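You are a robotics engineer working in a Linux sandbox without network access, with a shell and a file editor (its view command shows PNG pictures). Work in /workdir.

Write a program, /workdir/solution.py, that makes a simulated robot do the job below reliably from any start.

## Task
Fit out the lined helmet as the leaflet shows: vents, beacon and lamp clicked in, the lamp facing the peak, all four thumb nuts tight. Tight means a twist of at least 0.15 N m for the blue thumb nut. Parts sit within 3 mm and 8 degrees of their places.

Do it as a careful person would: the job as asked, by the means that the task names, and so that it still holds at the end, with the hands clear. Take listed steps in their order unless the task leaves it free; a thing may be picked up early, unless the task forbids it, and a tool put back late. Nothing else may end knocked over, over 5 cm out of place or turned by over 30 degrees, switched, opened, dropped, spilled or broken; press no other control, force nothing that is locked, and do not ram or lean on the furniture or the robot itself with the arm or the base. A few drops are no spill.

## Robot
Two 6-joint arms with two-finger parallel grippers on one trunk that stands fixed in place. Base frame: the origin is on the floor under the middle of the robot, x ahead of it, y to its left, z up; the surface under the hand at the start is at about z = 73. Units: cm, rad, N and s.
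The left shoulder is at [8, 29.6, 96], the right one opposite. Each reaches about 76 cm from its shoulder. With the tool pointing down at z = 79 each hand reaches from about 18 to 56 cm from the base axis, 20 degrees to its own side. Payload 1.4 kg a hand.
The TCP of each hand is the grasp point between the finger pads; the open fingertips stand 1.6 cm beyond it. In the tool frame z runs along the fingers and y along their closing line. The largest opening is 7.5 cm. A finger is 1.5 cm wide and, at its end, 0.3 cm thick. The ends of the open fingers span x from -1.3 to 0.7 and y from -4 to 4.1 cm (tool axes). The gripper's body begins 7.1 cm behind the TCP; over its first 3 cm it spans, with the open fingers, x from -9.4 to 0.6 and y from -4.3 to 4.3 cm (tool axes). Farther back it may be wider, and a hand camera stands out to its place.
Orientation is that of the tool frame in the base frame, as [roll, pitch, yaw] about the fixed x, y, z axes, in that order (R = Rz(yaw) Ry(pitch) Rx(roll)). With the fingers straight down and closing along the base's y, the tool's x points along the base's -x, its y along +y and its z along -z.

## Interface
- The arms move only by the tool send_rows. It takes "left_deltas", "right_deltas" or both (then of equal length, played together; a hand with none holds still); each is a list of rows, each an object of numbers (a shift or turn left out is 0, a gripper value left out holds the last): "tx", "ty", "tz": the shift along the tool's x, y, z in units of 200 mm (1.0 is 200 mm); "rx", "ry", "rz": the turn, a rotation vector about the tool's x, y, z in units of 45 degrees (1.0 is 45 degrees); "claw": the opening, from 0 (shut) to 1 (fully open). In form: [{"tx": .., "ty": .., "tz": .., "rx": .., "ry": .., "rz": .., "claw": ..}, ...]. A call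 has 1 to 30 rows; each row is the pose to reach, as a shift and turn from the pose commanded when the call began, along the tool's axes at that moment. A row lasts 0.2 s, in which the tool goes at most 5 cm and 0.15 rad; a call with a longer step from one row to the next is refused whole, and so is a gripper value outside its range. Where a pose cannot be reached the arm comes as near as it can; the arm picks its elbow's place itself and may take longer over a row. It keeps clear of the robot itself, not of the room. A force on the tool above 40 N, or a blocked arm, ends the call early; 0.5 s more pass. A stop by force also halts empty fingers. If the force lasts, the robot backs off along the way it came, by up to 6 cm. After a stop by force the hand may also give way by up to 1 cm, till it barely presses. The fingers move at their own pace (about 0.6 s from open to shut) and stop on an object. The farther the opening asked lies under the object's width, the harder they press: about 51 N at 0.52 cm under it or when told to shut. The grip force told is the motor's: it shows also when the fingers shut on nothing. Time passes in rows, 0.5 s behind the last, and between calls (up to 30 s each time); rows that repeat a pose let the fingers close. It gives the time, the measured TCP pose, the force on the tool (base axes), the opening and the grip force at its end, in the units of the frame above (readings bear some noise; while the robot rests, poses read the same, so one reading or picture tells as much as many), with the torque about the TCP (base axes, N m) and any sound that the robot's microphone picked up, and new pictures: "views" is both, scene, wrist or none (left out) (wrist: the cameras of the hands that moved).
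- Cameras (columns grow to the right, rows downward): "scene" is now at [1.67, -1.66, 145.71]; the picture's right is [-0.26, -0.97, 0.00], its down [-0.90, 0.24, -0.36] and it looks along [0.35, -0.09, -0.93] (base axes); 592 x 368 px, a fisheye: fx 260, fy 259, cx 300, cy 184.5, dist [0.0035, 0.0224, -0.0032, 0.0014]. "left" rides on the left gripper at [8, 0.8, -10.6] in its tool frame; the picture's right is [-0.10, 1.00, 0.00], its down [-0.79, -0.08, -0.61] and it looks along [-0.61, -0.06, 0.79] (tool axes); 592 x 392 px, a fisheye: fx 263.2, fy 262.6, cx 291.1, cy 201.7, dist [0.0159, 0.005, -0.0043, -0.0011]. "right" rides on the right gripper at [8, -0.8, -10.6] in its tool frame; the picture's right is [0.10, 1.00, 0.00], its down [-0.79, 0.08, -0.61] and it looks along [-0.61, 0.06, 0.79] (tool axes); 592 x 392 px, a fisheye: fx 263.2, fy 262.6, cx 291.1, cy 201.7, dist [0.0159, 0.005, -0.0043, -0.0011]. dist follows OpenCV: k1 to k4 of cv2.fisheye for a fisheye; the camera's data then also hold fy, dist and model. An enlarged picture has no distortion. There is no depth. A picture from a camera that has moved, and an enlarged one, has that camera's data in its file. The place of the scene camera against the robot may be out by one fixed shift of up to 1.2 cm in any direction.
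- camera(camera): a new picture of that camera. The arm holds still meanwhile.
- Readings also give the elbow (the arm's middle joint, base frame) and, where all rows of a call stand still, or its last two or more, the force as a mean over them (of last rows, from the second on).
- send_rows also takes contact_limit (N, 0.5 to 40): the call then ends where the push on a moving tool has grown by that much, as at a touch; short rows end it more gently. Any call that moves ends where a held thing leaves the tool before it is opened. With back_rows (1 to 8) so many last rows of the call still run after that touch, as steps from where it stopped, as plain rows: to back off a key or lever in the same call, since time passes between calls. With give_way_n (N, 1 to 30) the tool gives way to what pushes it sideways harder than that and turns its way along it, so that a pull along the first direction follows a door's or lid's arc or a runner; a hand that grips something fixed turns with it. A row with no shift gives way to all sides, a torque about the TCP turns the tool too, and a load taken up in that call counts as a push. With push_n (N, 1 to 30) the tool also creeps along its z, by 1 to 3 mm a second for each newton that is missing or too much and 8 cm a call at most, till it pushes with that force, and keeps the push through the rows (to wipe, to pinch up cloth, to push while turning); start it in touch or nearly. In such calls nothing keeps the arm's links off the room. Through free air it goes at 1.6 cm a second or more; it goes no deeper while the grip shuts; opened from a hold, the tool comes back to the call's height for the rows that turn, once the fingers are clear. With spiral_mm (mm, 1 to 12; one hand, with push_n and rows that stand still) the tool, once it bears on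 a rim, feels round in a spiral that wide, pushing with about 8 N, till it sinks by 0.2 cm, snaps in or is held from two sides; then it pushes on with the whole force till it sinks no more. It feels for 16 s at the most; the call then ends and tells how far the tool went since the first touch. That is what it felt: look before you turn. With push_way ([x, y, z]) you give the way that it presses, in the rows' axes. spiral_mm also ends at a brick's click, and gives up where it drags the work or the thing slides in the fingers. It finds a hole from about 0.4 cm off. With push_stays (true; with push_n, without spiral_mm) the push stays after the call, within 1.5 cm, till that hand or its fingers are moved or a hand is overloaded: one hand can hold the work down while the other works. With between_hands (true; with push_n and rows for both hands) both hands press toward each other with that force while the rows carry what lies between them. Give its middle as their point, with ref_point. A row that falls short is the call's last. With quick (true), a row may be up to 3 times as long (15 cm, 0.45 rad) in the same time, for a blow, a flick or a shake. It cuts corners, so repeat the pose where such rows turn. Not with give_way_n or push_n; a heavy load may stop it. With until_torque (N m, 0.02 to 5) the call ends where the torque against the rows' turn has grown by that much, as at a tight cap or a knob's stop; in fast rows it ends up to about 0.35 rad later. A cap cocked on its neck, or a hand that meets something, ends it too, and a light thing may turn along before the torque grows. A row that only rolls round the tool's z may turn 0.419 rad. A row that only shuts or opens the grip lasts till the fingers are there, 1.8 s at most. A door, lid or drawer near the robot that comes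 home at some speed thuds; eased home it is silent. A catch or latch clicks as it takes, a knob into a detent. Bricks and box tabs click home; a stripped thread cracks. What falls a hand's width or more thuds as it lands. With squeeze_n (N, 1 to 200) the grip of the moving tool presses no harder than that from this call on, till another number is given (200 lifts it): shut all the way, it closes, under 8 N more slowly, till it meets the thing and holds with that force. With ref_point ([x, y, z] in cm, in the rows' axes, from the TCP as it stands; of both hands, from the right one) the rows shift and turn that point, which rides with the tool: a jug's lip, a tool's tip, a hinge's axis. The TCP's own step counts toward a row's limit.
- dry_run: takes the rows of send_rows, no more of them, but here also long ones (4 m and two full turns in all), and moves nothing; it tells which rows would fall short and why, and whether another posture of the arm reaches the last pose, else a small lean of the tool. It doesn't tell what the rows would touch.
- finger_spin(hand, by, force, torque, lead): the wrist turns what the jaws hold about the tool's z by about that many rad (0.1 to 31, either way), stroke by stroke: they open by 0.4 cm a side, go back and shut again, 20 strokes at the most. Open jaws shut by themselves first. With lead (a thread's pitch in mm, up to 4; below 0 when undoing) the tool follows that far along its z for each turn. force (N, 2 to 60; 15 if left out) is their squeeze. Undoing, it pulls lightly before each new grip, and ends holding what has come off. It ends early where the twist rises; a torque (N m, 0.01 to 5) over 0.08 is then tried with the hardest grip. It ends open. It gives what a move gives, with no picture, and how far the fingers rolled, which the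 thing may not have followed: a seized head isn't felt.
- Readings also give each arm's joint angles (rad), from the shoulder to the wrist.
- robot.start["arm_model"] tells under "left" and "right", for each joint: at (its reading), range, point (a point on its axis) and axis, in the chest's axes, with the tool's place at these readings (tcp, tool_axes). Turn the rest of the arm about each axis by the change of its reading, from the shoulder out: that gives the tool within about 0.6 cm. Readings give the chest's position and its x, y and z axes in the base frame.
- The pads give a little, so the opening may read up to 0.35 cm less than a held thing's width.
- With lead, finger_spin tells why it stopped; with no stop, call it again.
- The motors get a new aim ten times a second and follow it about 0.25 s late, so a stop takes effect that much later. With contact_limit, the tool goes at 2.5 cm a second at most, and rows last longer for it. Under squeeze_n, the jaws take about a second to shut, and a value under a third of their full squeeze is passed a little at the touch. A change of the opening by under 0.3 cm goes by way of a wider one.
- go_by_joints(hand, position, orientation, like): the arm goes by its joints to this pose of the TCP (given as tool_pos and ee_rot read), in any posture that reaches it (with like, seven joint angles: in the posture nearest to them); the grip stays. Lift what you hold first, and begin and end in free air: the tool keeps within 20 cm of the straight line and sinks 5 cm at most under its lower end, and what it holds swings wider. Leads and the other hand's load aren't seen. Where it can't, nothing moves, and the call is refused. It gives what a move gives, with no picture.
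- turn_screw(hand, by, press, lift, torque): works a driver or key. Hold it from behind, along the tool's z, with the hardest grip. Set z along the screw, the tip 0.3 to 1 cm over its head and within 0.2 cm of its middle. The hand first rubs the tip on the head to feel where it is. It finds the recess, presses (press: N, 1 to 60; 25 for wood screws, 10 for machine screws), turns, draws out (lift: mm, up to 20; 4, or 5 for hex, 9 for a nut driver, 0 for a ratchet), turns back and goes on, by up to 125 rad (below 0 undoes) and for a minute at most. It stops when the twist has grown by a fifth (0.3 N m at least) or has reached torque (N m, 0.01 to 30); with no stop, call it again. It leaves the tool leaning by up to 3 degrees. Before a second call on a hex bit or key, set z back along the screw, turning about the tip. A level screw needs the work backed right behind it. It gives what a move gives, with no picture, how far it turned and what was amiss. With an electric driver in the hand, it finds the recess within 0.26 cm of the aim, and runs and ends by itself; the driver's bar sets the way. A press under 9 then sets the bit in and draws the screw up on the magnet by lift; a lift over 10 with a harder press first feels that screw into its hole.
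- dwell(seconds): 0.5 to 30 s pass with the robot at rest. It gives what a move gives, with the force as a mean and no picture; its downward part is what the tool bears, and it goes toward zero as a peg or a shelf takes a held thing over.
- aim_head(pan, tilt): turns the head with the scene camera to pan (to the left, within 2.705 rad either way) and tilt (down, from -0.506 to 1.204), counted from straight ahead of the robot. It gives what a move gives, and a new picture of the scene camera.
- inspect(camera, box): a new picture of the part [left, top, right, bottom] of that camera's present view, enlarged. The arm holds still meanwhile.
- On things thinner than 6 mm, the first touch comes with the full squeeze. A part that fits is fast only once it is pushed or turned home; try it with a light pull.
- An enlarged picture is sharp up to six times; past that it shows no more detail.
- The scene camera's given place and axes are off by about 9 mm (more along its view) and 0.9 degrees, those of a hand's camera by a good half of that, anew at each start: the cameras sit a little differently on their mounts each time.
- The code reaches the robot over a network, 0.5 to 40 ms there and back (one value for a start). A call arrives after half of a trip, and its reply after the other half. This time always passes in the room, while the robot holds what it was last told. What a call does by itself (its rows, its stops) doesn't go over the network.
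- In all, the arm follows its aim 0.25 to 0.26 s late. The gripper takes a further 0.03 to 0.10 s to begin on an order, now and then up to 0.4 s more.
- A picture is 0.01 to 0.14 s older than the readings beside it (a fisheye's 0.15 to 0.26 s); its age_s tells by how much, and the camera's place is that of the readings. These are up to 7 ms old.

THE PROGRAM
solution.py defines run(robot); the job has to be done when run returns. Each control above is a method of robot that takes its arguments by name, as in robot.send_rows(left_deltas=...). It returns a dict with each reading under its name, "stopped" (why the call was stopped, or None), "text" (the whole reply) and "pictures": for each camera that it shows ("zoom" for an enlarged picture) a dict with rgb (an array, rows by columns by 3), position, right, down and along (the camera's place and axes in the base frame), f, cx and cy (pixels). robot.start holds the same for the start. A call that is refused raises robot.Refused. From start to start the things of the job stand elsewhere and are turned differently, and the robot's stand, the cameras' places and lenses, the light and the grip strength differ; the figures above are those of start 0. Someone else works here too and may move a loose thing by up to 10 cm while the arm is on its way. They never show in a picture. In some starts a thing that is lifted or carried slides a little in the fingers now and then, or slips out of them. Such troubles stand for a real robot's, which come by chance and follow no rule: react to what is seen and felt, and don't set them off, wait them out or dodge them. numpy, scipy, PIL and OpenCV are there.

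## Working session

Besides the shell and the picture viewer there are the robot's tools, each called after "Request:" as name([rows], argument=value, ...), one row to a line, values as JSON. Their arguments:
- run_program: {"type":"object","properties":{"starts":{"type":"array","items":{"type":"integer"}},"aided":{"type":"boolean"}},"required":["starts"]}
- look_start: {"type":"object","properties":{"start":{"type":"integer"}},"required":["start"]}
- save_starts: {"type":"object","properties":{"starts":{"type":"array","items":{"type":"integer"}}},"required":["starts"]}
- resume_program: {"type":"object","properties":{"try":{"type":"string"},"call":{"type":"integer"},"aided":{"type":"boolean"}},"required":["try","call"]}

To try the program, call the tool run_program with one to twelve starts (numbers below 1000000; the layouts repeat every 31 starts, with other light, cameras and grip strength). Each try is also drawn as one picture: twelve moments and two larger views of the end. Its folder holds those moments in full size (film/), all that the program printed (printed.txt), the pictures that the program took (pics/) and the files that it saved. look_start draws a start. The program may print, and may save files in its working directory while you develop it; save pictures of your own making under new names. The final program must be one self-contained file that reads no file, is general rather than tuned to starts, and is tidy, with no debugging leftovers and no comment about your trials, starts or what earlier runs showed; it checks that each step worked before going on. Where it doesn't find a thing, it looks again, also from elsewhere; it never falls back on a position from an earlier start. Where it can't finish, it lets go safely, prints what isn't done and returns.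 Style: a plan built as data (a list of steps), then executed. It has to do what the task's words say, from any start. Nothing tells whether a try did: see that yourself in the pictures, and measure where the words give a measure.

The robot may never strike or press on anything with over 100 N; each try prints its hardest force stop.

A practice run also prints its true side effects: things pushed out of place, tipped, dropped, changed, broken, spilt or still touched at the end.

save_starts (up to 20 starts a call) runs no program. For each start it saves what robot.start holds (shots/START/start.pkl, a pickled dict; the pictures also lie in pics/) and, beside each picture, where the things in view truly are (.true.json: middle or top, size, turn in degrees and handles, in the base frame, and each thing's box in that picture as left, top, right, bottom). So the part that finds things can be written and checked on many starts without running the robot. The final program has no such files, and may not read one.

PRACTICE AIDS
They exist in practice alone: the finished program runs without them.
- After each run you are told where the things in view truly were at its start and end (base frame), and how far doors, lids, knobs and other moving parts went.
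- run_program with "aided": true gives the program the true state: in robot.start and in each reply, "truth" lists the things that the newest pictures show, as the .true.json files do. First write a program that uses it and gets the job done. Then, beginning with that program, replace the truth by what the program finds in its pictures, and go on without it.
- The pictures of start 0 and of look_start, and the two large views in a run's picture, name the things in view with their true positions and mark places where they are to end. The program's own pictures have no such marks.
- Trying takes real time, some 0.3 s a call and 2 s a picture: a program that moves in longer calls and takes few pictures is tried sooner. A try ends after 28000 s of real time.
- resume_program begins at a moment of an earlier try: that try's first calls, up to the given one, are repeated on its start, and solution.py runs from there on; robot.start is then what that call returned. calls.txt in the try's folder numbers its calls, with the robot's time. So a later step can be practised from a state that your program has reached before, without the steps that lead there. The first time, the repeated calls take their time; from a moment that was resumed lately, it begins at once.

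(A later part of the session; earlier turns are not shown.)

```bash
cd /workdir && cat src/e_arm.py
```

```text
# ---------------------------------------------------------------------------- the arms

UPPER_ARM, FOREARM, CRANK, WRIST_LINK = 26.4, 25.226, 0.2405, 7.4
WRIST_TO_TOOL = np.array([4.4, 0, 16.64])
LIMITS = np.array([(-2.583, 3.019), (-1.536, 2.059), (CRANK + 0.12, 3.054), (-1.536, 1.536), (0.035, 3.107),
                   (-2.059, 2.059)])
PARKED = np.array([0, -0.55, 1.75, 1.3, np.pi / 2, 0])
FRICTION_LAG = np.array([3, 6, 5, 4, 4, 3]) * 1e-3
STIFFNESS = np.array([80, 80, 80, 10, 10, 10])
WIDE_OPEN = 7.5
PAD = np.array([0, 0, 1.05])
MOUNTS = {"left": pose((7.95, 0.78, -10.64), rot((-0.4967, -0.5478, 1.6012))),
          "right": pose((7.95, -0.78, -10.64), rot((-0.5333, -0.4842, 1.4148)))}
SHELF = box((-20, 16.3), (-46, 46), (77.5, 85.8))
TRUNK = [SHELF, lathe(None, (6, 80), (9, 155)),
         *(lathe(None, (6.3, 80), (6.3, 100), at=(6, y, 0)) for y in (30, -30))]

# Sections of a finger: z, least x, greatest x, thickness.
FINGER = [(1.6, -0.45, 0.55, 0.33), (0.8, -1.15, 0.63, 0.5), (0, -1.85, 0.7, 0.7), (-1, -2.9, 0.7, 1),
          (-2.2, -4.5, 0.7, 1.5), (-3.4, -6.1, 0.7, 2.05), (-4.7, -9.2, 0.7, 2.6)]
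FINGER_POINTS = np.array([(x, y, z) for z, low, high, thickness in FINGER
                          for x in np.linspace(low, high, 3) for y in (0, thickness)])
FINGER_SOLIDS = [Solid(None, FINGER_POINTS[part] * (1, side, 1) + (0.05, 0, 0.05))
                 for side in (1, -1) for part in (slice(24), slice(18, None))]
PALM = box((-9.4, 0.7), (-4.6, 4.6), (-10, -4.7))
# Balls round the rest of the hand: x, y, z, radius.
HAND_BALLS = np.array([(8.7, 0, -11.9, 2.2), (5, 0, -12.2, 1.3), (2, 0, -12.2, 1.3), (-7.5, 0, -10, 2.2),
                       (-4.4, 0, -10.5, 3.5), (-4.4, 0, -13.5, 3.4),
                       *product((-9, -4.5, 0.1), (-3.8, 0, 3.8), [-7.7], [0.75])])


def fingers(tool, opening):
    spread = [solid.moved(pose(Y * np.sign(solid.points[:, 1].sum()) * opening / 2)) for solid in FINGER_SOLIDS]
    return moved([*spread, PALM], tool)


def hand_balls(opening):
    """Middles, in the tool's axes, and radii of the balls that stand for the hand."""
    finger = FINGER_POINTS + np.multiply.outer(opening, Y / 2)[..., None, :]
    body = np.broadcast_to(HAND_BALLS[:, :3], finger.shape[:-2] + (len(HAND_BALLS), 3))
    return (np.concatenate([finger, finger * (1, -1, 1), body], -2),
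            np.r_[np.zeros(2 * len(FINGER_POINTS)), HAND_BALLS[:, 3]])


def link_slopes(q):
    """The angles of upper arm, forearm and wrist link from the upright."""
    return q[..., 1], q[..., 1] + q[..., 2] - CRANK, q[..., 1:4].sum(-1)


def connect(ends, free_part):
    """Grows trees of joint angles from two ends till they meet, and gives the shortened way, if any.

    It needs to be told how far a straight move gets.
    """
    start, goal = ends
    if free_part(start, goal) is goal:
        return [goal]
    trees = [[start]], [[goal]]
    for count in range(300):
        near = trees[count % 2][RANDOM.integers(len(trees[0]))][-1]
        onward = RANDOM.uniform(0, 0.5, 2) @ (np.array([ends[1 - count % 2], PARKED]) - near)
        target = near + onward * (count % 6 < 4) + RANDOM.normal(0, 0.1 + count / 1500, 6)
        target = np.clip(target, LIMITS[:, 0] + 0.15, LIMITS[:, 1] - 0.15)
        for tree in trees:
            branch = min(tree, key=lambda way: norm(way[-1] - target))
            tree.append(branch + [free_part(branch[-1], target)])
        if trees[0][-1][-1] is trees[1][-1][-1]:
            rest, way = trees[0][-1][1:] + trees[1][-1][-2::-1], [start]
            while rest:
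                far = next(k for k in reversed(range(len(rest))) if not k or free_part(way[-1], rest[k]) is rest[k])
                way, rest = way + [rest[far]], rest[far + 1:]
            return way[1:]
    return []


class Arm:
    """One arm: where it truly is for given joint readings, and how it is moved."""

    def __init__(self, robot, name):
        self.robot, self.name, self.side = robot, name, 1 if name == "right" else -1
        self.shoulder = np.array([6, -30 * self.side, 96])
        self.lens = robot.start["pictures"][name]
        self.stand, self.mount = np.eye(4), MOUNTS[name]
        self.offsets, self.sag = np.zeros(6), np.zeros(4)
        self.load = self.taken_at = self.calibration = None
        self.heard, self.pops, self.shunned = "", [], []
        self.note(robot.start)
        self.aim, self.is_anchored = self.joints, False

    def note(self, reply):
        joints, sound = np.delete(reply[self.name + "_joint angles"], 2), reply["text"].partition("heard")[2]
        if "pop" in sound:
            self.pops.append(self.tool_at(np.linspace(self.joints, joints, 20))[:, :3, 3])
        self.joints, self.heard = joints, self.heard + sound
        self.opening, self.is_gripping = reply[self.name + "_width"], reply[self.name + "_finger_force"] > 4
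        self.wrench = np.r_[reply[self.name + "_ft_force"], reply[self.name + "_torque"]]
        return reply

    @contextmanager
    def trying(self, tool):
        """Keeps a pose of the tool in mind as one to shun if the work there goes wrong."""
        self.shunned.append(tool)
        yield
        self.shunned.pop()

    def holding(self, load):
        """This arm with another load, for planning."""
        other = copy.copy(self)
        other.load = load
        return other

    def hand(self, tool, opening):
        """The fingers and their load as solids that hide things."""
        return fingers(tool, opening) + ([self.load.hull.moved(tool)] if self.load else [])

    # Kinematics. The ideal arm is the one that the robot's readings and rows speak of.

    def ideal(self, q):
        """The tool's pose in the base frame, and points along the arm."""
        swing, slopes = rot(self.side * q[..., :1] * Z), link_slopes(q)
        out = swing[..., 0]
        points = [self.shoulder + 2 * out]
        for length, slope in zip((UPPER_ARM, FOREARM, WRIST_LINK), slopes):
            points.append(points[-1] + length * (np.sin(slope)[..., None] * out + np.cos(slope)[..., None] * Z))
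        _, elbow, bend, wrist = points
        link = swing @ rot(slopes[2][..., None] * Y)
        turn = link @ rot(self.side * (q[..., 4:5] - np.pi / 2) * X) @ rot(self.side * q[..., 5:] * Z)
        along = [*np.linspace(elbow, bend, 5), wrist, wrist - 6.5 * link[..., 0]]
        return pose(wrist + turn @ WRIST_TO_TOOL, turn), np.stack(along, -2)

    def flex(self, q):
        """By how much the true joint angles differ from the readings."""
        upper, fore, link = map(np.sin, link_slopes(q))
        loads = np.stack([upper + 0.6 * fore + 0.3 * link, fore + 0.4 * link, link, np.cos(q[..., 4])], -1)
        return self.offsets + (loads * self.sag) @ np.eye(6)[1:5]

    def tool_at(self, q):
        return self.stand @ self.ideal(q + self.flex(q))[0]

    @property
    def tool(self):
        return self.tool_at(self.joints)

    @property
    def camera(self):
        return self.tool @ self.mount

    def solve(self, tool):
        """The joint readings that bring the tool to a pose, and how far they keep from limits and full stretch."""
        tool = inv(self.stand) @ tool
        x, y, z = np.moveaxis(carry(tool, -WRIST_TO_TOOL) - self.shoulder, -1, 0)
        swing = np.arctan2(y, x)
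        turn = rot(-swing[..., None] * Z) @ tool[..., :3, :3]
        slope = np.arctan2(turn[..., 0, 2], turn[..., 2, 2]) % (2 * np.pi)
        out, up = np.hypot(x, y) - 2 - WRIST_LINK * np.sin(slope), z - WRIST_LINK * np.cos(slope)
        stretch = (out ** 2 + up ** 2 - UPPER_ARM ** 2 - FOREARM ** 2) / (2 * UPPER_ARM * FOREARM)
        bend = np.arccos(np.clip(stretch, -1, 1))
        lean = np.arctan2(out, up) - np.arctan2(FOREARM * np.sin(bend), UPPER_ARM + FOREARM * np.cos(bend))
        q = np.stack([self.side * swing, lean, bend + CRANK, slope - lean - bend - CRANK,
                      np.pi / 2 - self.side * np.arcsin(np.clip(turn[..., 1, 2], -1, 1)),
                      self.side * np.arctan2(turn[..., 1, 0], turn[..., 1, 1])], -1)
        q = q - self.flex(q - self.flex(q))
        slack = np.minimum(q - LIMITS[:, 0], LIMITS[:, 1] - q).min(-1)
        return q, np.minimum(slack, (UPPER_ARM + FOREARM - 0.1 - np.hypot(out, up)) / 12)

    def room(self, q, opening, obstacles, enough=4.0, caution=1):
        """How far the fingers and their load keep from obstacles; for the rest it is divided by caution."""
        tool, links = self.ideal(q + self.flex(q))
        points, radii = hand_balls(opening)
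        if self.load:
            held = carry(self.load.frame, self.load.kind.samples)
            points, radii = np.r_[points, held], np.r_[radii, np.zeros(len(held))]
        points = carry(self.stand, np.concatenate([carry(tool, points), links], -2))
        radii = np.r_[radii, [4.8] * links.shape[-2]]
        return (clearances(obstacles, points, radii, enough * caution) / np.where(radii > 0, caution, 1)).min(-1)

    def body(self, q):
        """The forearm and the hand as one obstacle."""
        tool, links = self.ideal(q)
        points = carry(self.stand, np.r_[links, carry(tool, np.r_[HAND_BALLS[:, :3], [(0, 0, 0)]])])
        return Solid(None, np.concatenate([points + corner for corner in product((-3.5, 3.5), repeat=3)]))

    def motions(self, q):
        """How fast each joint shifts (in metres) and turns the place between the pads."""
        pads = self.tool_at(q + 1e-4 * np.eye(7, 6, -1)) @ pose(PAD)
        return np.array([step_between(pads[0], pad) for pad in pads[1:]]) * np.repeat([1e2, 1e4], 3)

    def strides(self, start, end):
        """The length of a move of the joints, in rows at a brisk pace."""
        tools = self.ideal(np.linspace(start, end, 7))[0]
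        turns = rotvec(tools[1:, :3, :3] @ np.swapaxes(tools[:-1, :3, :3], 1, 2))
        return 6 * max(norm(np.diff(tools[:, :3, 3], axis=0), axis=1).max() / 3.5, norm(turns, axis=1).max() / 0.12,
                       np.abs(end - start).max() / 0.8)

    def route(self, goal, opening, obstacles):
        """Joint angles to pass on a free way to a goal. The way leaves more room away from its ends."""
        ends = np.array([self.joints, goal])
        places, tight = self.tool_at(ends)[:, :3, 3], self.room(ends, opening, obstacles)

        def free_part(start, end):
            shares = np.sin(np.linspace(0, np.pi / 2, int(5 * self.strides(start, end)) + 5)) ** 2
            way = start + np.outer(shares, end - start)
            gone = norm(self.tool_at(way)[:, None, :3, 3] - places, axis=2)
            wanted = (np.minimum(0.7 * care * tight, tight - 0.1) + 0.12 * care * gone).min(1)
            blocked = np.flatnonzero(self.room(way, opening, obstacles) < np.minimum(wanted, 3 * care))
            return way[blocked[0] * 3 // 4] if len(blocked) else end

        for care in (1, 0.6, 0.35):
            way = connect(ends, free_part)
            if way:
                return way
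        raise Trouble(f"no free way for the {self.name} arm")

    # Moves.

    def send(self, path, opening=None, **options):
        """Plays joint angles as rows, with more rows between them where they are far apart."""
        path = [q for start, end in zip([self.aim, *path], path)
                for q in np.linspace(start, end, int(self.strides(start, end) / 1.22) + 2)[1:]]
        for first in range(0, len(path), 30):
            part = np.array(path[first:first + 30])
            rows = []
            for step in inv(self.ideal(self.aim)[0]) @ self.ideal(part)[0]:
                numbers = np.r_[step[:3, 3] / 20, rotvec(step[:3, :3]) / (45 * DEG)].tolist()
                rows.append(dict(zip(("tx", "ty", "tz", "rx", "ry", "rz"), numbers)))
                if opening is not None:
                    rows[-1]["claw"] = float(np.clip(opening / WIDE_OPEN, 0, 1))
            reply = self.note(self.robot.send_rows(**{self.name + "_deltas": rows}, **options))
            if reply["stopped"] or "out of reach" in reply["text"]:
                self.aim, self.is_anchored = self.joints, False
                raise Trouble(f"the {self.name} arm was stopped: {reply['stopped'] or 'out of reach'}")
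            self.aim = part[-1]

    def anchor(self):
        """Makes the robot's commanded pose a known one. For free air only."""
        tool = self.ideal(self.joints)[0]
        self.aim, self.is_anchored = self.joints, True
        self.note(self.robot.go_by_joints(hand=self.name, position=tool[:3, 3].tolist(),
                                          orientation=Rotation.from_matrix(tool[:3, :3]).as_euler("xyz").tolist()))

    def travel(self, goal, obstacles, opening=None):
        """Goes to joint angles round the obstacles, with a soft start and a soft end."""
        if not self.is_anchored:
            self.anchor()
        way = np.array([self.aim, *self.route(goal, max(self.opening, opening or 0), obstacles)])
        marks = np.cumsum([0] + [self.strides(start, end) + 1e-6 for start, end in zip(way, way[1:])])
        count = int(marks[-1]) + 4
        pace = np.minimum(np.minimum(np.arange(1, count + 1) / 3, np.arange(count, 0, -1) / 4), 1)
        gone = np.cumsum(pace) / pace.sum() * marks[-1]
        self.send(np.stack([np.interp(gone, marks, angles) for angles in way.T], 1), opening)

    def go(self, tool, obstacles, opening=None):
        """Travels to a pose of the tool and comes to rest there."""
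        goal, slack = self.solve(tool)
        if slack < 0.015:
            raise Trouble(f"out of the {self.name} arm's reach")
        self.travel(goal, obstacles, opening)
        self.rest()

    def follow(self, tools, opening=None, press=0):
        """Leads the tool through poses, pressing down with some force.

        Each joint is aimed ahead by what it gives under that force and by what its friction holds it back.
        """
        path, slack = self.solve(np.array(tools))
        if slack.min() < 0.015:
            raise Trouble(f"out of the {self.name} arm's reach")
        aims, place, lag = [], self.joints, np.zeros(6)
        press -= self.load.kind.weight if self.load else 0
        for q in path:
            moving = np.abs(q - place) > 0.0008
            lag = np.where(moving, np.sign(q - place) * FRICTION_LAG, lag)
            place = np.where(moving, q, place)
            give = -press * self.motions(q)[:, 2] / STIFFNESS
            aims.append(np.clip(q + lag + give, *(LIMITS + (0.005, -0.005)).T))
        self.send([*np.linspace(self.aim, aims[0], int(press / 3) + 2)[1:-1], *aims, aims[-1]], opening)

    def glide(self, goal, pace=0.6, opening=None, press=0):
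        """Goes straight to a pose of the tool."""
        step = step_between(self.tool, goal)
        count = int(max(norm(step[:3]), 10 * norm(step[3:])) / pace) + 1
        self.follow(nudged(self.tool, np.outer(np.arange(1, count + 1) / count, step)), opening, press)

    def back_off(self, way):
        """Goes as far along a way as the arm reaches."""
        tools = shifted(self.tool, np.outer(np.arange(1, 9) / 8, way))
        tools = tools[np.minimum.accumulate(self.solve(tools)[1]) > 0.02]
        if len(tools):
            self.follow(tools)
            self.rest()

    def inch(self, point, shift, joints):
        """Shifts a point of the hand a little with a few joints; friction holds the others just where they are."""
        steps = np.zeros(6)
        steps[joints] = np.linalg.lstsq(self.levers(point)[joints, :len(shift)].T, shift, rcond=0.1)[0]
        moving = np.abs(steps) > 0.0015
        lead = np.clip(np.sign(steps) * (self.aim - self.joints), FRICTION_LAG, 3 * FRICTION_LAG)
        aim = np.where(moving, self.joints + steps + np.sign(steps) * lead, self.aim)
        self.send([*np.linspace(self.aim, aim, 3 + int(np.abs(steps).max() / 0.01))[1:], aim])

    def levers(self, point):
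        """How fast each joint moves a point of the hand."""
        tools = self.tool_at(self.joints + 1e-4 * np.eye(6))
        return (carry(tools @ inv(self.tool), point) - point) / 1e-4

    def is_held_back(self):
        return (np.abs(self.aim - self.joints) > 4 * FRICTION_LAG)[:3].any()

    def twist(self):
        """The torque about the upright with which the held thing resists a clockwise turn."""
        return self.wrench[5]

    def rest(self):
        """Waits till the arm stands still."""
        for _ in range(5):
            before = self.joints
            self.note(self.robot.dwell(seconds=0.5))
            if np.abs(self.joints - before).max() < 0.004:
                break

    def grip(self, opening, squeeze=200):
        self.send([self.aim], opening, squeeze_n=squeeze)

    def look(self, points, least=50):
        """An enlarged picture from the hand's camera of the region that holds some points."""
        return zoom(self.robot, self.name, Picture(self.lens, self.camera), points, least)


def zoom(robot, camera, whole, points, least):
    pixels = np.clip(whole.project(np.array(points)), 0, whole.size)
    half = np.clip(np.ptp(pixels, axis=0).max() / 2 + 8, least, 150)
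    middle = np.clip((pixels.min(0) + pixels.max(0)) / 2, half, whole.size - half)
    reply = robot.inspect(camera=camera, box=[int(edge) for edge in (*middle - half, *middle + half)])
    return Picture(reply["pictures"]["zoom"], whole.frame)
```

```bash
cd /workdir && cat src/b_shapes.py src/d_vision.py
```

```text
# ---------------------------------------------------------------------------- shapes

class Solid:
    """A convex piece of a thing. One without a colour only hides what lies behind it."""

    def __init__(self, colour, points):
        hull = ConvexHull(points)
        self.colour, self.points = colour, hull.points[hull.vertices]
        self.faces = np.unique(hull.equations.round(5), axis=0)
        self.bounds = self.points.min(0), self.points.max(0)
        self.is_mark, self.is_glossy = hull.volume < 0.02 * hull.area, False

    def moved(self, frame):
        other = copy.copy(self)
        other.points, other.faces = carry(frame, self.points), self.faces @ inv(frame)
        other.bounds = other.points.min(0), other.points.max(0)
        return other


def moved(shape, frame):
    return [solid.moved(frame) for solid in shape]


def lathe(colour, *profile, at=(0, 0, 0)):
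    """A round solid through pairs of radius and height."""
    return Solid(colour, np.concatenate([circle(36) * r + Z * z + at for r, z in profile]))


def box(*spans, colour=None):
    return Solid(colour, np.array(list(product(*spans)), float))


def slab(colour, half_x, half_y, low, high, corner, at=(0, 0, 0)):
    """A box with rounded upright edges."""
    rim = about(Z, np.arange(7.5, 360, 15)) @ X
    rim = rim * corner + np.sign(rim) * (half_x - corner, half_y - corner, 0) + at
    return Solid(colour, np.r_[rim + Z * low, rim + Z * high])


def cushion(colour, half, corner, at):
    """A box with all edges rounded."""
    ball = unit(np.array([way for way in product((-1, -1e-3, 1e-3, 1), repeat=3) if norm(way) > 0.5]))
    return Solid(colour, ball * corner + np.sign(ball) * (np.array(half) - corner) + at)


def discs(at, *rings, way=1):
    """Flat round marks on a face, as pairs of colour and radius from the outside in."""
    return [lathe(colour, (r, 0), (r, way * 0.003 * (k + 1)), at=at) for k, (colour, r) in enumerate(rings)]


def glossy(marks):
    """Marks that may be lost in the sheen of their face when it is seen at a low angle."""
    for mark in marks:
        mark.is_glossy = True
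    return marks


def first_hits(shape, eye, rays):
    """For each unit ray the number of the first solid that it meets (-1 for none), and how far off."""
    first, depth = np.full(len(rays), -1), np.full(len(rays), np.inf)
    for number, solid in enumerate(shape):
        sights = unit(solid.points - eye)
        middle = sights.mean(0)
        near = np.flatnonzero(rays @ middle >= (sights @ middle).min())
        if not len(near):
            continue
        slope = rays[near] @ solid.faces[:, :3].T + 1e-12
        reach = -(solid.faces[:, :3] @ eye + solid.faces[:, 3]) / slope
        enter, leave = np.where(slope < 0, reach, 0).max(1), np.where(slope > 0, reach, np.inf).min(1)
        hit = (enter < leave) & (enter < depth[near])
        first[near[hit]], depth[near[hit]] = number, enter[hit]
    return first, depth


def clearances(shape, points, radii, enough=4.0):
    """How far balls stay from a shape, up to what is enough."""
    flat, sizes = points.reshape(-1, 3), np.broadcast_to(radii, points.shape[:-1]).ravel()
    least = np.full(len(flat), enough, float)
    lows, highs = (np.ascontiguousarray(flat.T) + sign * (sizes + enough) for sign in (-1, 1))
    lowest, highest = lows.min(1, initial=np.inf), highs.max(1, initial=-np.inf)
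    for solid in shape:
        low, high = solid.bounds
        if solid.is_mark or (high < lowest).any() or (low > highest).any():
            continue
        near = np.flatnonzero(((lows < high[:, None]) & (highs > low[:, None])).all(0))
        for first in range(0, len(near), 4000):
            some = near[first:first + 4000]
            away = (solid.faces[:, :3] @ flat[some].T + solid.faces[:, 3:]).max(0)
            beyond = norm(flat[some] - flat[some].clip(low, high), axis=1)
            least[some] = np.minimum(least[some], np.where(away > 0, np.maximum(away, beyond), away) - sizes[some])
    return least.reshape(points.shape[:-1])


# ---------------------------------------------------------------------------- pictures

def tone(rgb, colour):
    """How much pixels are of a colour: 0 to 1 for the hues, an open scale for the others."""
    red, green, blue = np.moveaxis(np.log(rgb + np.float32(10)), -1, 0)
    a, b = red - green, green - blue
    return {
        "orange": lambda: ramp(a, 0.3, 0.45) * ramp(b - 0.3 * a, 0, 0.1),
        "red": lambda: ramp(a, 0.2, 0.5) * ramp(0.4 * a - b, -0.1, 0.1),
        "yellow": lambda: ramp(b - 0.7 * a, 0.35, 0.55) * ramp(a, 0.45, 0.35),
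        "blue": lambda: ramp(-a - b, 0.2, 0.5),
        "green": lambda: ramp(-a, 0, 0.1) * ramp(b, -0.1, 0) * ramp(green, 3.9, 4.2),
        "white": lambda: (np.minimum(red, blue) - 2 * np.abs(b) + 2 * np.minimum(a, 0)) / 0.5,
        "bright": lambda: green / 0.6,
        "dark": lambda: np.maximum(np.maximum(red, green), blue) / -0.6,
    }[colour]()


class Picture:
    """A camera's picture with its lens and its pose."""

    def __init__(self, data, frame):
        self.rgb, self.frame = np.ascontiguousarray(data["rgb"], np.uint8), frame
        self.size = np.array(self.rgb.shape[1::-1])
        self.focal = np.array([data["f"], data.get("fy", data["f"])])
        self.centre = np.array([data["cx"], data["cy"]]) - 0.5
        self.fisheye = data.get("dist")

    @property
    def eye(self):
        return self.frame[:3, 3]

    def project(self, points):
        local = (points - self.eye) @ self.frame[:3, :3]
        if self.fisheye is None:
            return local[..., :2] / np.maximum(local[..., 2:], 0.1) * self.focal + self.centre
        off = np.arctan2(norm(local[..., :2], axis=-1, keepdims=True), local[..., 2:])
        return unit(local[..., :2]) * off * np.polyval([*self.fisheye[::-1], 1], off ** 2) * self.focal + self.centre

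    def rays(self, pixels):
        """The ways in which pixels of an enlarged picture look."""
        flat = (pixels - self.centre) / self.focal
        return unit(flat @ self.frame[:3, :2].T + self.frame[:3, 2])

    def shows(self, pixels, border=0):
        return ((pixels >= border) & (pixels <= self.size - 1 - border)).all(-1)

    def scale(self, point):
        """Pixels to a centimetre at a point."""
        return self.focal[0] / max((point - self.eye) @ self.frame[:3, 2], 1)

    def sample(self, pixels, blur):
        image = cv2.GaussianBlur(self.rgb.astype(np.float32), (0, 0), blur)
        return cv2.remap(image, pixels.astype(np.float32), None, cv2.INTER_LINEAR, borderMode=cv2.BORDER_REPLICATE)


def outline(shape, picture, blockers):
    """Points on the edges between colours that a picture should show of a shape.

    Gives the points, their outward normals in the picture, the colours within and without, and which may be faint.
    """
    points, normals, owners, faint = [np.zeros((0, 3))], [np.zeros((0, 2))], [], []
    for number, solid in enumerate(shape):
        pixels = picture.project(solid.points)
        if solid.colour is None or not picture.shows(pixels).any():
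            continue
        long, short = np.linalg.svd(pixels - pixels.mean(0), compute_uv=False)
        ring = cv2.convexHull(pixels.astype(np.float32), returnPoints=False)[:, 0]
        ring = np.r_[ring, ring[0]]
        sides = np.diff(pixels[ring], axis=0)
        walked = np.r_[0, np.cumsum(norm(sides, axis=1))]
        count = int(np.clip(2.5 * np.sqrt(walked[-1]), 8, 80))
        side, share = np.divmod(np.interp((np.arange(count) + 0.5) / count * walked[-1], walked, range(len(ring))), 1)
        side, share = side.astype(int), share[:, None]
        points.append(solid.points[ring[side]] * (1 - share) + solid.points[ring[side + 1]] * share)
        normals.append(unit(sides[side, ::-1] * (1, -1)))
        owners += [number] * count
        faint += [solid.is_glossy and short < 0.3 * long] * count
    points, normals, solids = np.concatenate(points), np.concatenate(normals), [*shape, *blockers]
    pixels = picture.project(points)
    first, depth = first_hits(solids, picture.eye, picture.rays(np.r_[pixels - 0.3 * normals, pixels + normals]))
    (inner, outer), beside = first.reshape(2, -1), depth[len(points):]
    colours = np.array([solid.colour or "" for solid in solids] + [""])
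    keep = (inner == owners) & (colours[inner] != colours[outer]) & picture.shows(pixels, 3)
    keep &= beside > norm(points - picture.eye, axis=1) - 0.5
    return points[keep], normals[keep], colours[inner[keep]], colours[outer[keep]], np.array(faint, bool)[keep]


def find_edges(picture, pixels, normals, inner, outer, reach, stride):
    """How far along each normal the picture changes from the inner colour to the outer, and how clearly."""
    count = int(reach / stride) + 5
    steps = np.arange(-count, count + 1) * stride
    strips = picture.sample(pixels[:, None] + normals[:, None] * steps[:, None], blur=0.3 + 0.8 * stride)
    fall = np.zeros((len(pixels), len(steps) - 8))
    for colours, sign in ((inner, 1), (outer, -1)):
        for colour in set(" ".join(colours).split()):
            rows = np.char.find(colours, colour) >= 0
            shade = tone(strips[rows], colour)
            fall[rows] = np.maximum(fall[rows], sign * (shade[:, :-8] - shade[:, 8:]))
    steps = steps[4:-4]
    contrast = norm(strips[:, 6:-2] - strips[:, 2:-6], axis=2)
    clarity = np.sqrt(contrast) * np.minimum(fall, 0.5)
    best = (clarity * np.exp(-0.7 * (steps / reach) ** 2))[:, 1:-1].argmax(1) + 1
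    rows = np.arange(len(best))
    before, top, after = (contrast[rows, best + k] for k in (-1, 0, 1))
    fraction = np.clip((after - before) / np.maximum(2 * top - before - after, 1e-3) / 2, -1, 1)
    return steps[best] + fraction * stride, ramp(clarity[rows, best], 0.3, 1.6)


@dataclass
class Fit:
    """A pose found in a picture, the share of its edges that this bears out, and how many were looked for."""
    frame: np.ndarray
    support: float
    edges: int


def fit_edges(shape, guess, picture, spread, axes=np.eye(3), blockers=(), reaches=(0.3, 0.2, 0.1, 0.05), start=None):
    """Pulls a shape onto its edges in a picture.

    The spread tells how far the pose may be from the guess, along and about the given axes. The glossy red
    dome mirrors what is behind it and so looks smaller than it is: by how much is a seventh unknown.
    """
    prior = block_diag(axes.T, axes.T, 1) / np.r_[spread, 0.06][:, None]
    frame = guess if start is None else start
    for reach in reaches:
        points, normals, inner, outer, faint = outline(moved(shape, frame), picture, blockers)
        if (~faint).sum() < 8:
            return Fit(frame, 0, 0)
        pixels, scale = picture.project(points), picture.scale(points.mean(0))
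        gap, weight = find_edges(picture, pixels, normals, inner, outer, max(2.5, reach * scale),
                                 max(0.5, 0.012 * scale))
        trials = picture.project(carry(nudged(frame, 1e-4 * np.eye(6)) @ inv(frame), points))
        slope = np.c_[((trials - pixels) * normals).sum(2).T / 1e-4 / scale, inner == "red"]
        gap, noise = gap / scale, np.hypot(0.012, 0.45 / scale)
        step, pull = np.zeros(7), prior[:, :6] @ step_between(frame, guess)
        for width in (1, 0.5, 0.25, 0.25, 0.25):
            trust = weight / (1 + ((gap - slope @ step) / np.maximum(width * reach, 1.5 * noise)) ** 2) ** 2
            trust = slope.T * trust * min(1, 40 / len(gap)) / noise ** 2
            step = np.linalg.solve(trust @ slope + prior.T @ prior, trust @ gap + prior.T @ pull)
        frame, borne = nudged(frame, step[:6]), weight * np.exp(-((gap - slope @ step) / (3 * noise)) ** 2)
    return Fit(frame, max(borne.mean(), borne[~faint].mean()), len(borne))


def likeness(shape, picture, blockers):
    """The share of what a picture shows within a shape that its colours and the slopes of its faces explain."""
    corners = picture.project(np.concatenate([solid.points for solid in shape]))
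    stride = np.ptp(corners, axis=0).max() / 46
    pixels = corners.min(0) + stride * (np.moveaxis(np.indices((50, 50))[::-1], 0, -1) - 1.5)
    rays = picture.rays(pixels).reshape(-1, 3)
    first, depth = first_hits([*shape, *blockers], picture.eye, rays)
    colours = sorted({solid.colour or "" for solid in shape})
    terms = np.zeros((len(rays), len(colours), 4), np.float32)
    for number, solid in enumerate(shape):
        hit = first == number
        faces = (picture.eye + rays[hit] * depth[hit, None]) @ solid.faces[:, :3].T + solid.faces[:, 3]
        terms[hit, colours.index(solid.colour or "")] = np.c_[solid.faces[faces.argmax(1), :3], np.ones(hit.sum())]
    inside = terms[..., 3].sum(1).reshape(50, 50) * picture.shows(pixels)
    inside = cv2.GaussianBlur(inside, (0, 0), 1) > 0.97
    if inside.sum() < 60:
        return 0
    terms = cv2.GaussianBlur(terms.reshape(50, 50, -1), (0, 0), np.hypot(0.8, 1.3 / stride))[inside]
    shades = np.sqrt(picture.sample(pixels, blur=0.9 * stride)[inside])
    rest = shades - terms @ np.linalg.solve(terms.T @ terms + 0.1 * np.eye(terms.shape[1]), terms.T @ shades)
    return 1 - rest.var(0).sum() / (shades.var(0).sum() + 1e-3)


class Patch:
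    """The colours round a point of a picture, seen square on, for matching drawings of a part."""

    def __init__(self, picture, kind, point, search, blockers):
        self.kind, self.eye, self.point = kind, picture.eye, point
        along = unit(point - self.eye)
        right = unit(np.cross(picture.frame[:3, 1], along))
        self.axes, self.range = np.c_[right, np.cross(along, right), along], norm(point - self.eye)
        self.scale = 22 / kind.radius
        self.margin = int(search * self.scale) + 1
        grid = np.moveaxis(np.indices([57 + 2 * self.margin] * 2)[::-1], 0, -1) - 28 - self.margin
        places = point + grid / self.scale @ self.axes[:, :2].T
        rgb = picture.sample(picture.project(places), blur=max(0.5, 0.4 * picture.scale(point) / self.scale))
        depth = first_hits(blockers, self.eye, unit(places - self.eye).reshape(-1, 3))[1].reshape(grid.shape[:2])
        self.seen = (picture.shows(picture.project(places)) & (depth > self.range - 1.5)).astype(np.float32)
        main, dark = tone(rgb, kind.colour), tone(rgb, "dark")
        if kind.colour == "white":
            main -= np.median(main)
            main = ramp(main, 0, np.clip(np.percentile(main, 98), 0.01, 1.3))
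        main = cv2.morphologyEx(main, cv2.MORPH_CLOSE, np.ones([int(0.25 * self.scale) * 2 + 1] * 2, np.uint8))
        dark = ramp(dark - np.percentile(dark, 30), 0.4, 1.4) * (1 - main)
        self.image = np.dstack([main, 0.5 * dark]).astype(np.float32) * self.seen[..., None]
        self.energy = np.dstack([(self.image ** 2).sum(2), self.seen])

    def draw(self, turn):
        """The part in its main colour and dark. Solids on the far side of the first go under it."""
        shape, image = self.kind.shape, np.zeros((171, 171, 2), np.uint8)
        eye = np.r_[(self.eye - self.point) @ turn + self.kind.middle, 1]
        for number in np.argsort(np.arange(len(shape)) * np.sign(self.kind.partings @ eye)):
            if shape[number].is_mark and self.kind.is_round:
                continue
            local = (shape[number].points - self.kind.middle) @ (turn.T @ self.axes)
            pixels = local[:, :2] * (3 * self.scale * self.range / (self.range + local[:, 2:])) + 85.5
            colour = shape[number].colour or ""
            ink = 200 * (self.kind.colour in colour), 100 * (colour == "dark")
            cv2.fillConvexPoly(image, cv2.convexHull(pixels.astype(np.int32)), ink)
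        return cv2.resize(image, (57, 57), interpolation=cv2.INTER_AREA).astype(np.float32) / 200

    def match(self, turn):
        """How well the part, turned so, matches at best, and the ray on which its middle then lies."""
        drawing = self.draw(turn)
        scores = cv2.matchTemplate(self.image, drawing, cv2.TM_CCORR)
        halo = cv2.dilate(drawing.max(2), np.ones((9, 9), np.uint8)) > 0.2
        own = (drawing ** 2).sum(2)
        energy = cv2.matchTemplate(self.energy, np.dstack([halo, 0.95 * own]), cv2.TM_CCORR)
        _, score, _, where = cv2.minMaxLoc(2 * scores / (energy + 0.05 * own.sum() + 1))
        return score, unit(self.point + self.axes[:, :2] @ (np.array(where) - self.margin) / self.scale - self.eye)

    def climb(self, turn, axes):
        """Turns the part about some axes while that makes the match better."""
        best = self.match(turn)
        for degrees, axis in product((6, 3), axes):
            for sign in (1, -1):
                trial = about(axis, sign * degrees) @ turn
                result = self.match(trial)
                if result[0] > best[0]:
                    turn, best = trial, result
                    break
        return turn, *best
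```

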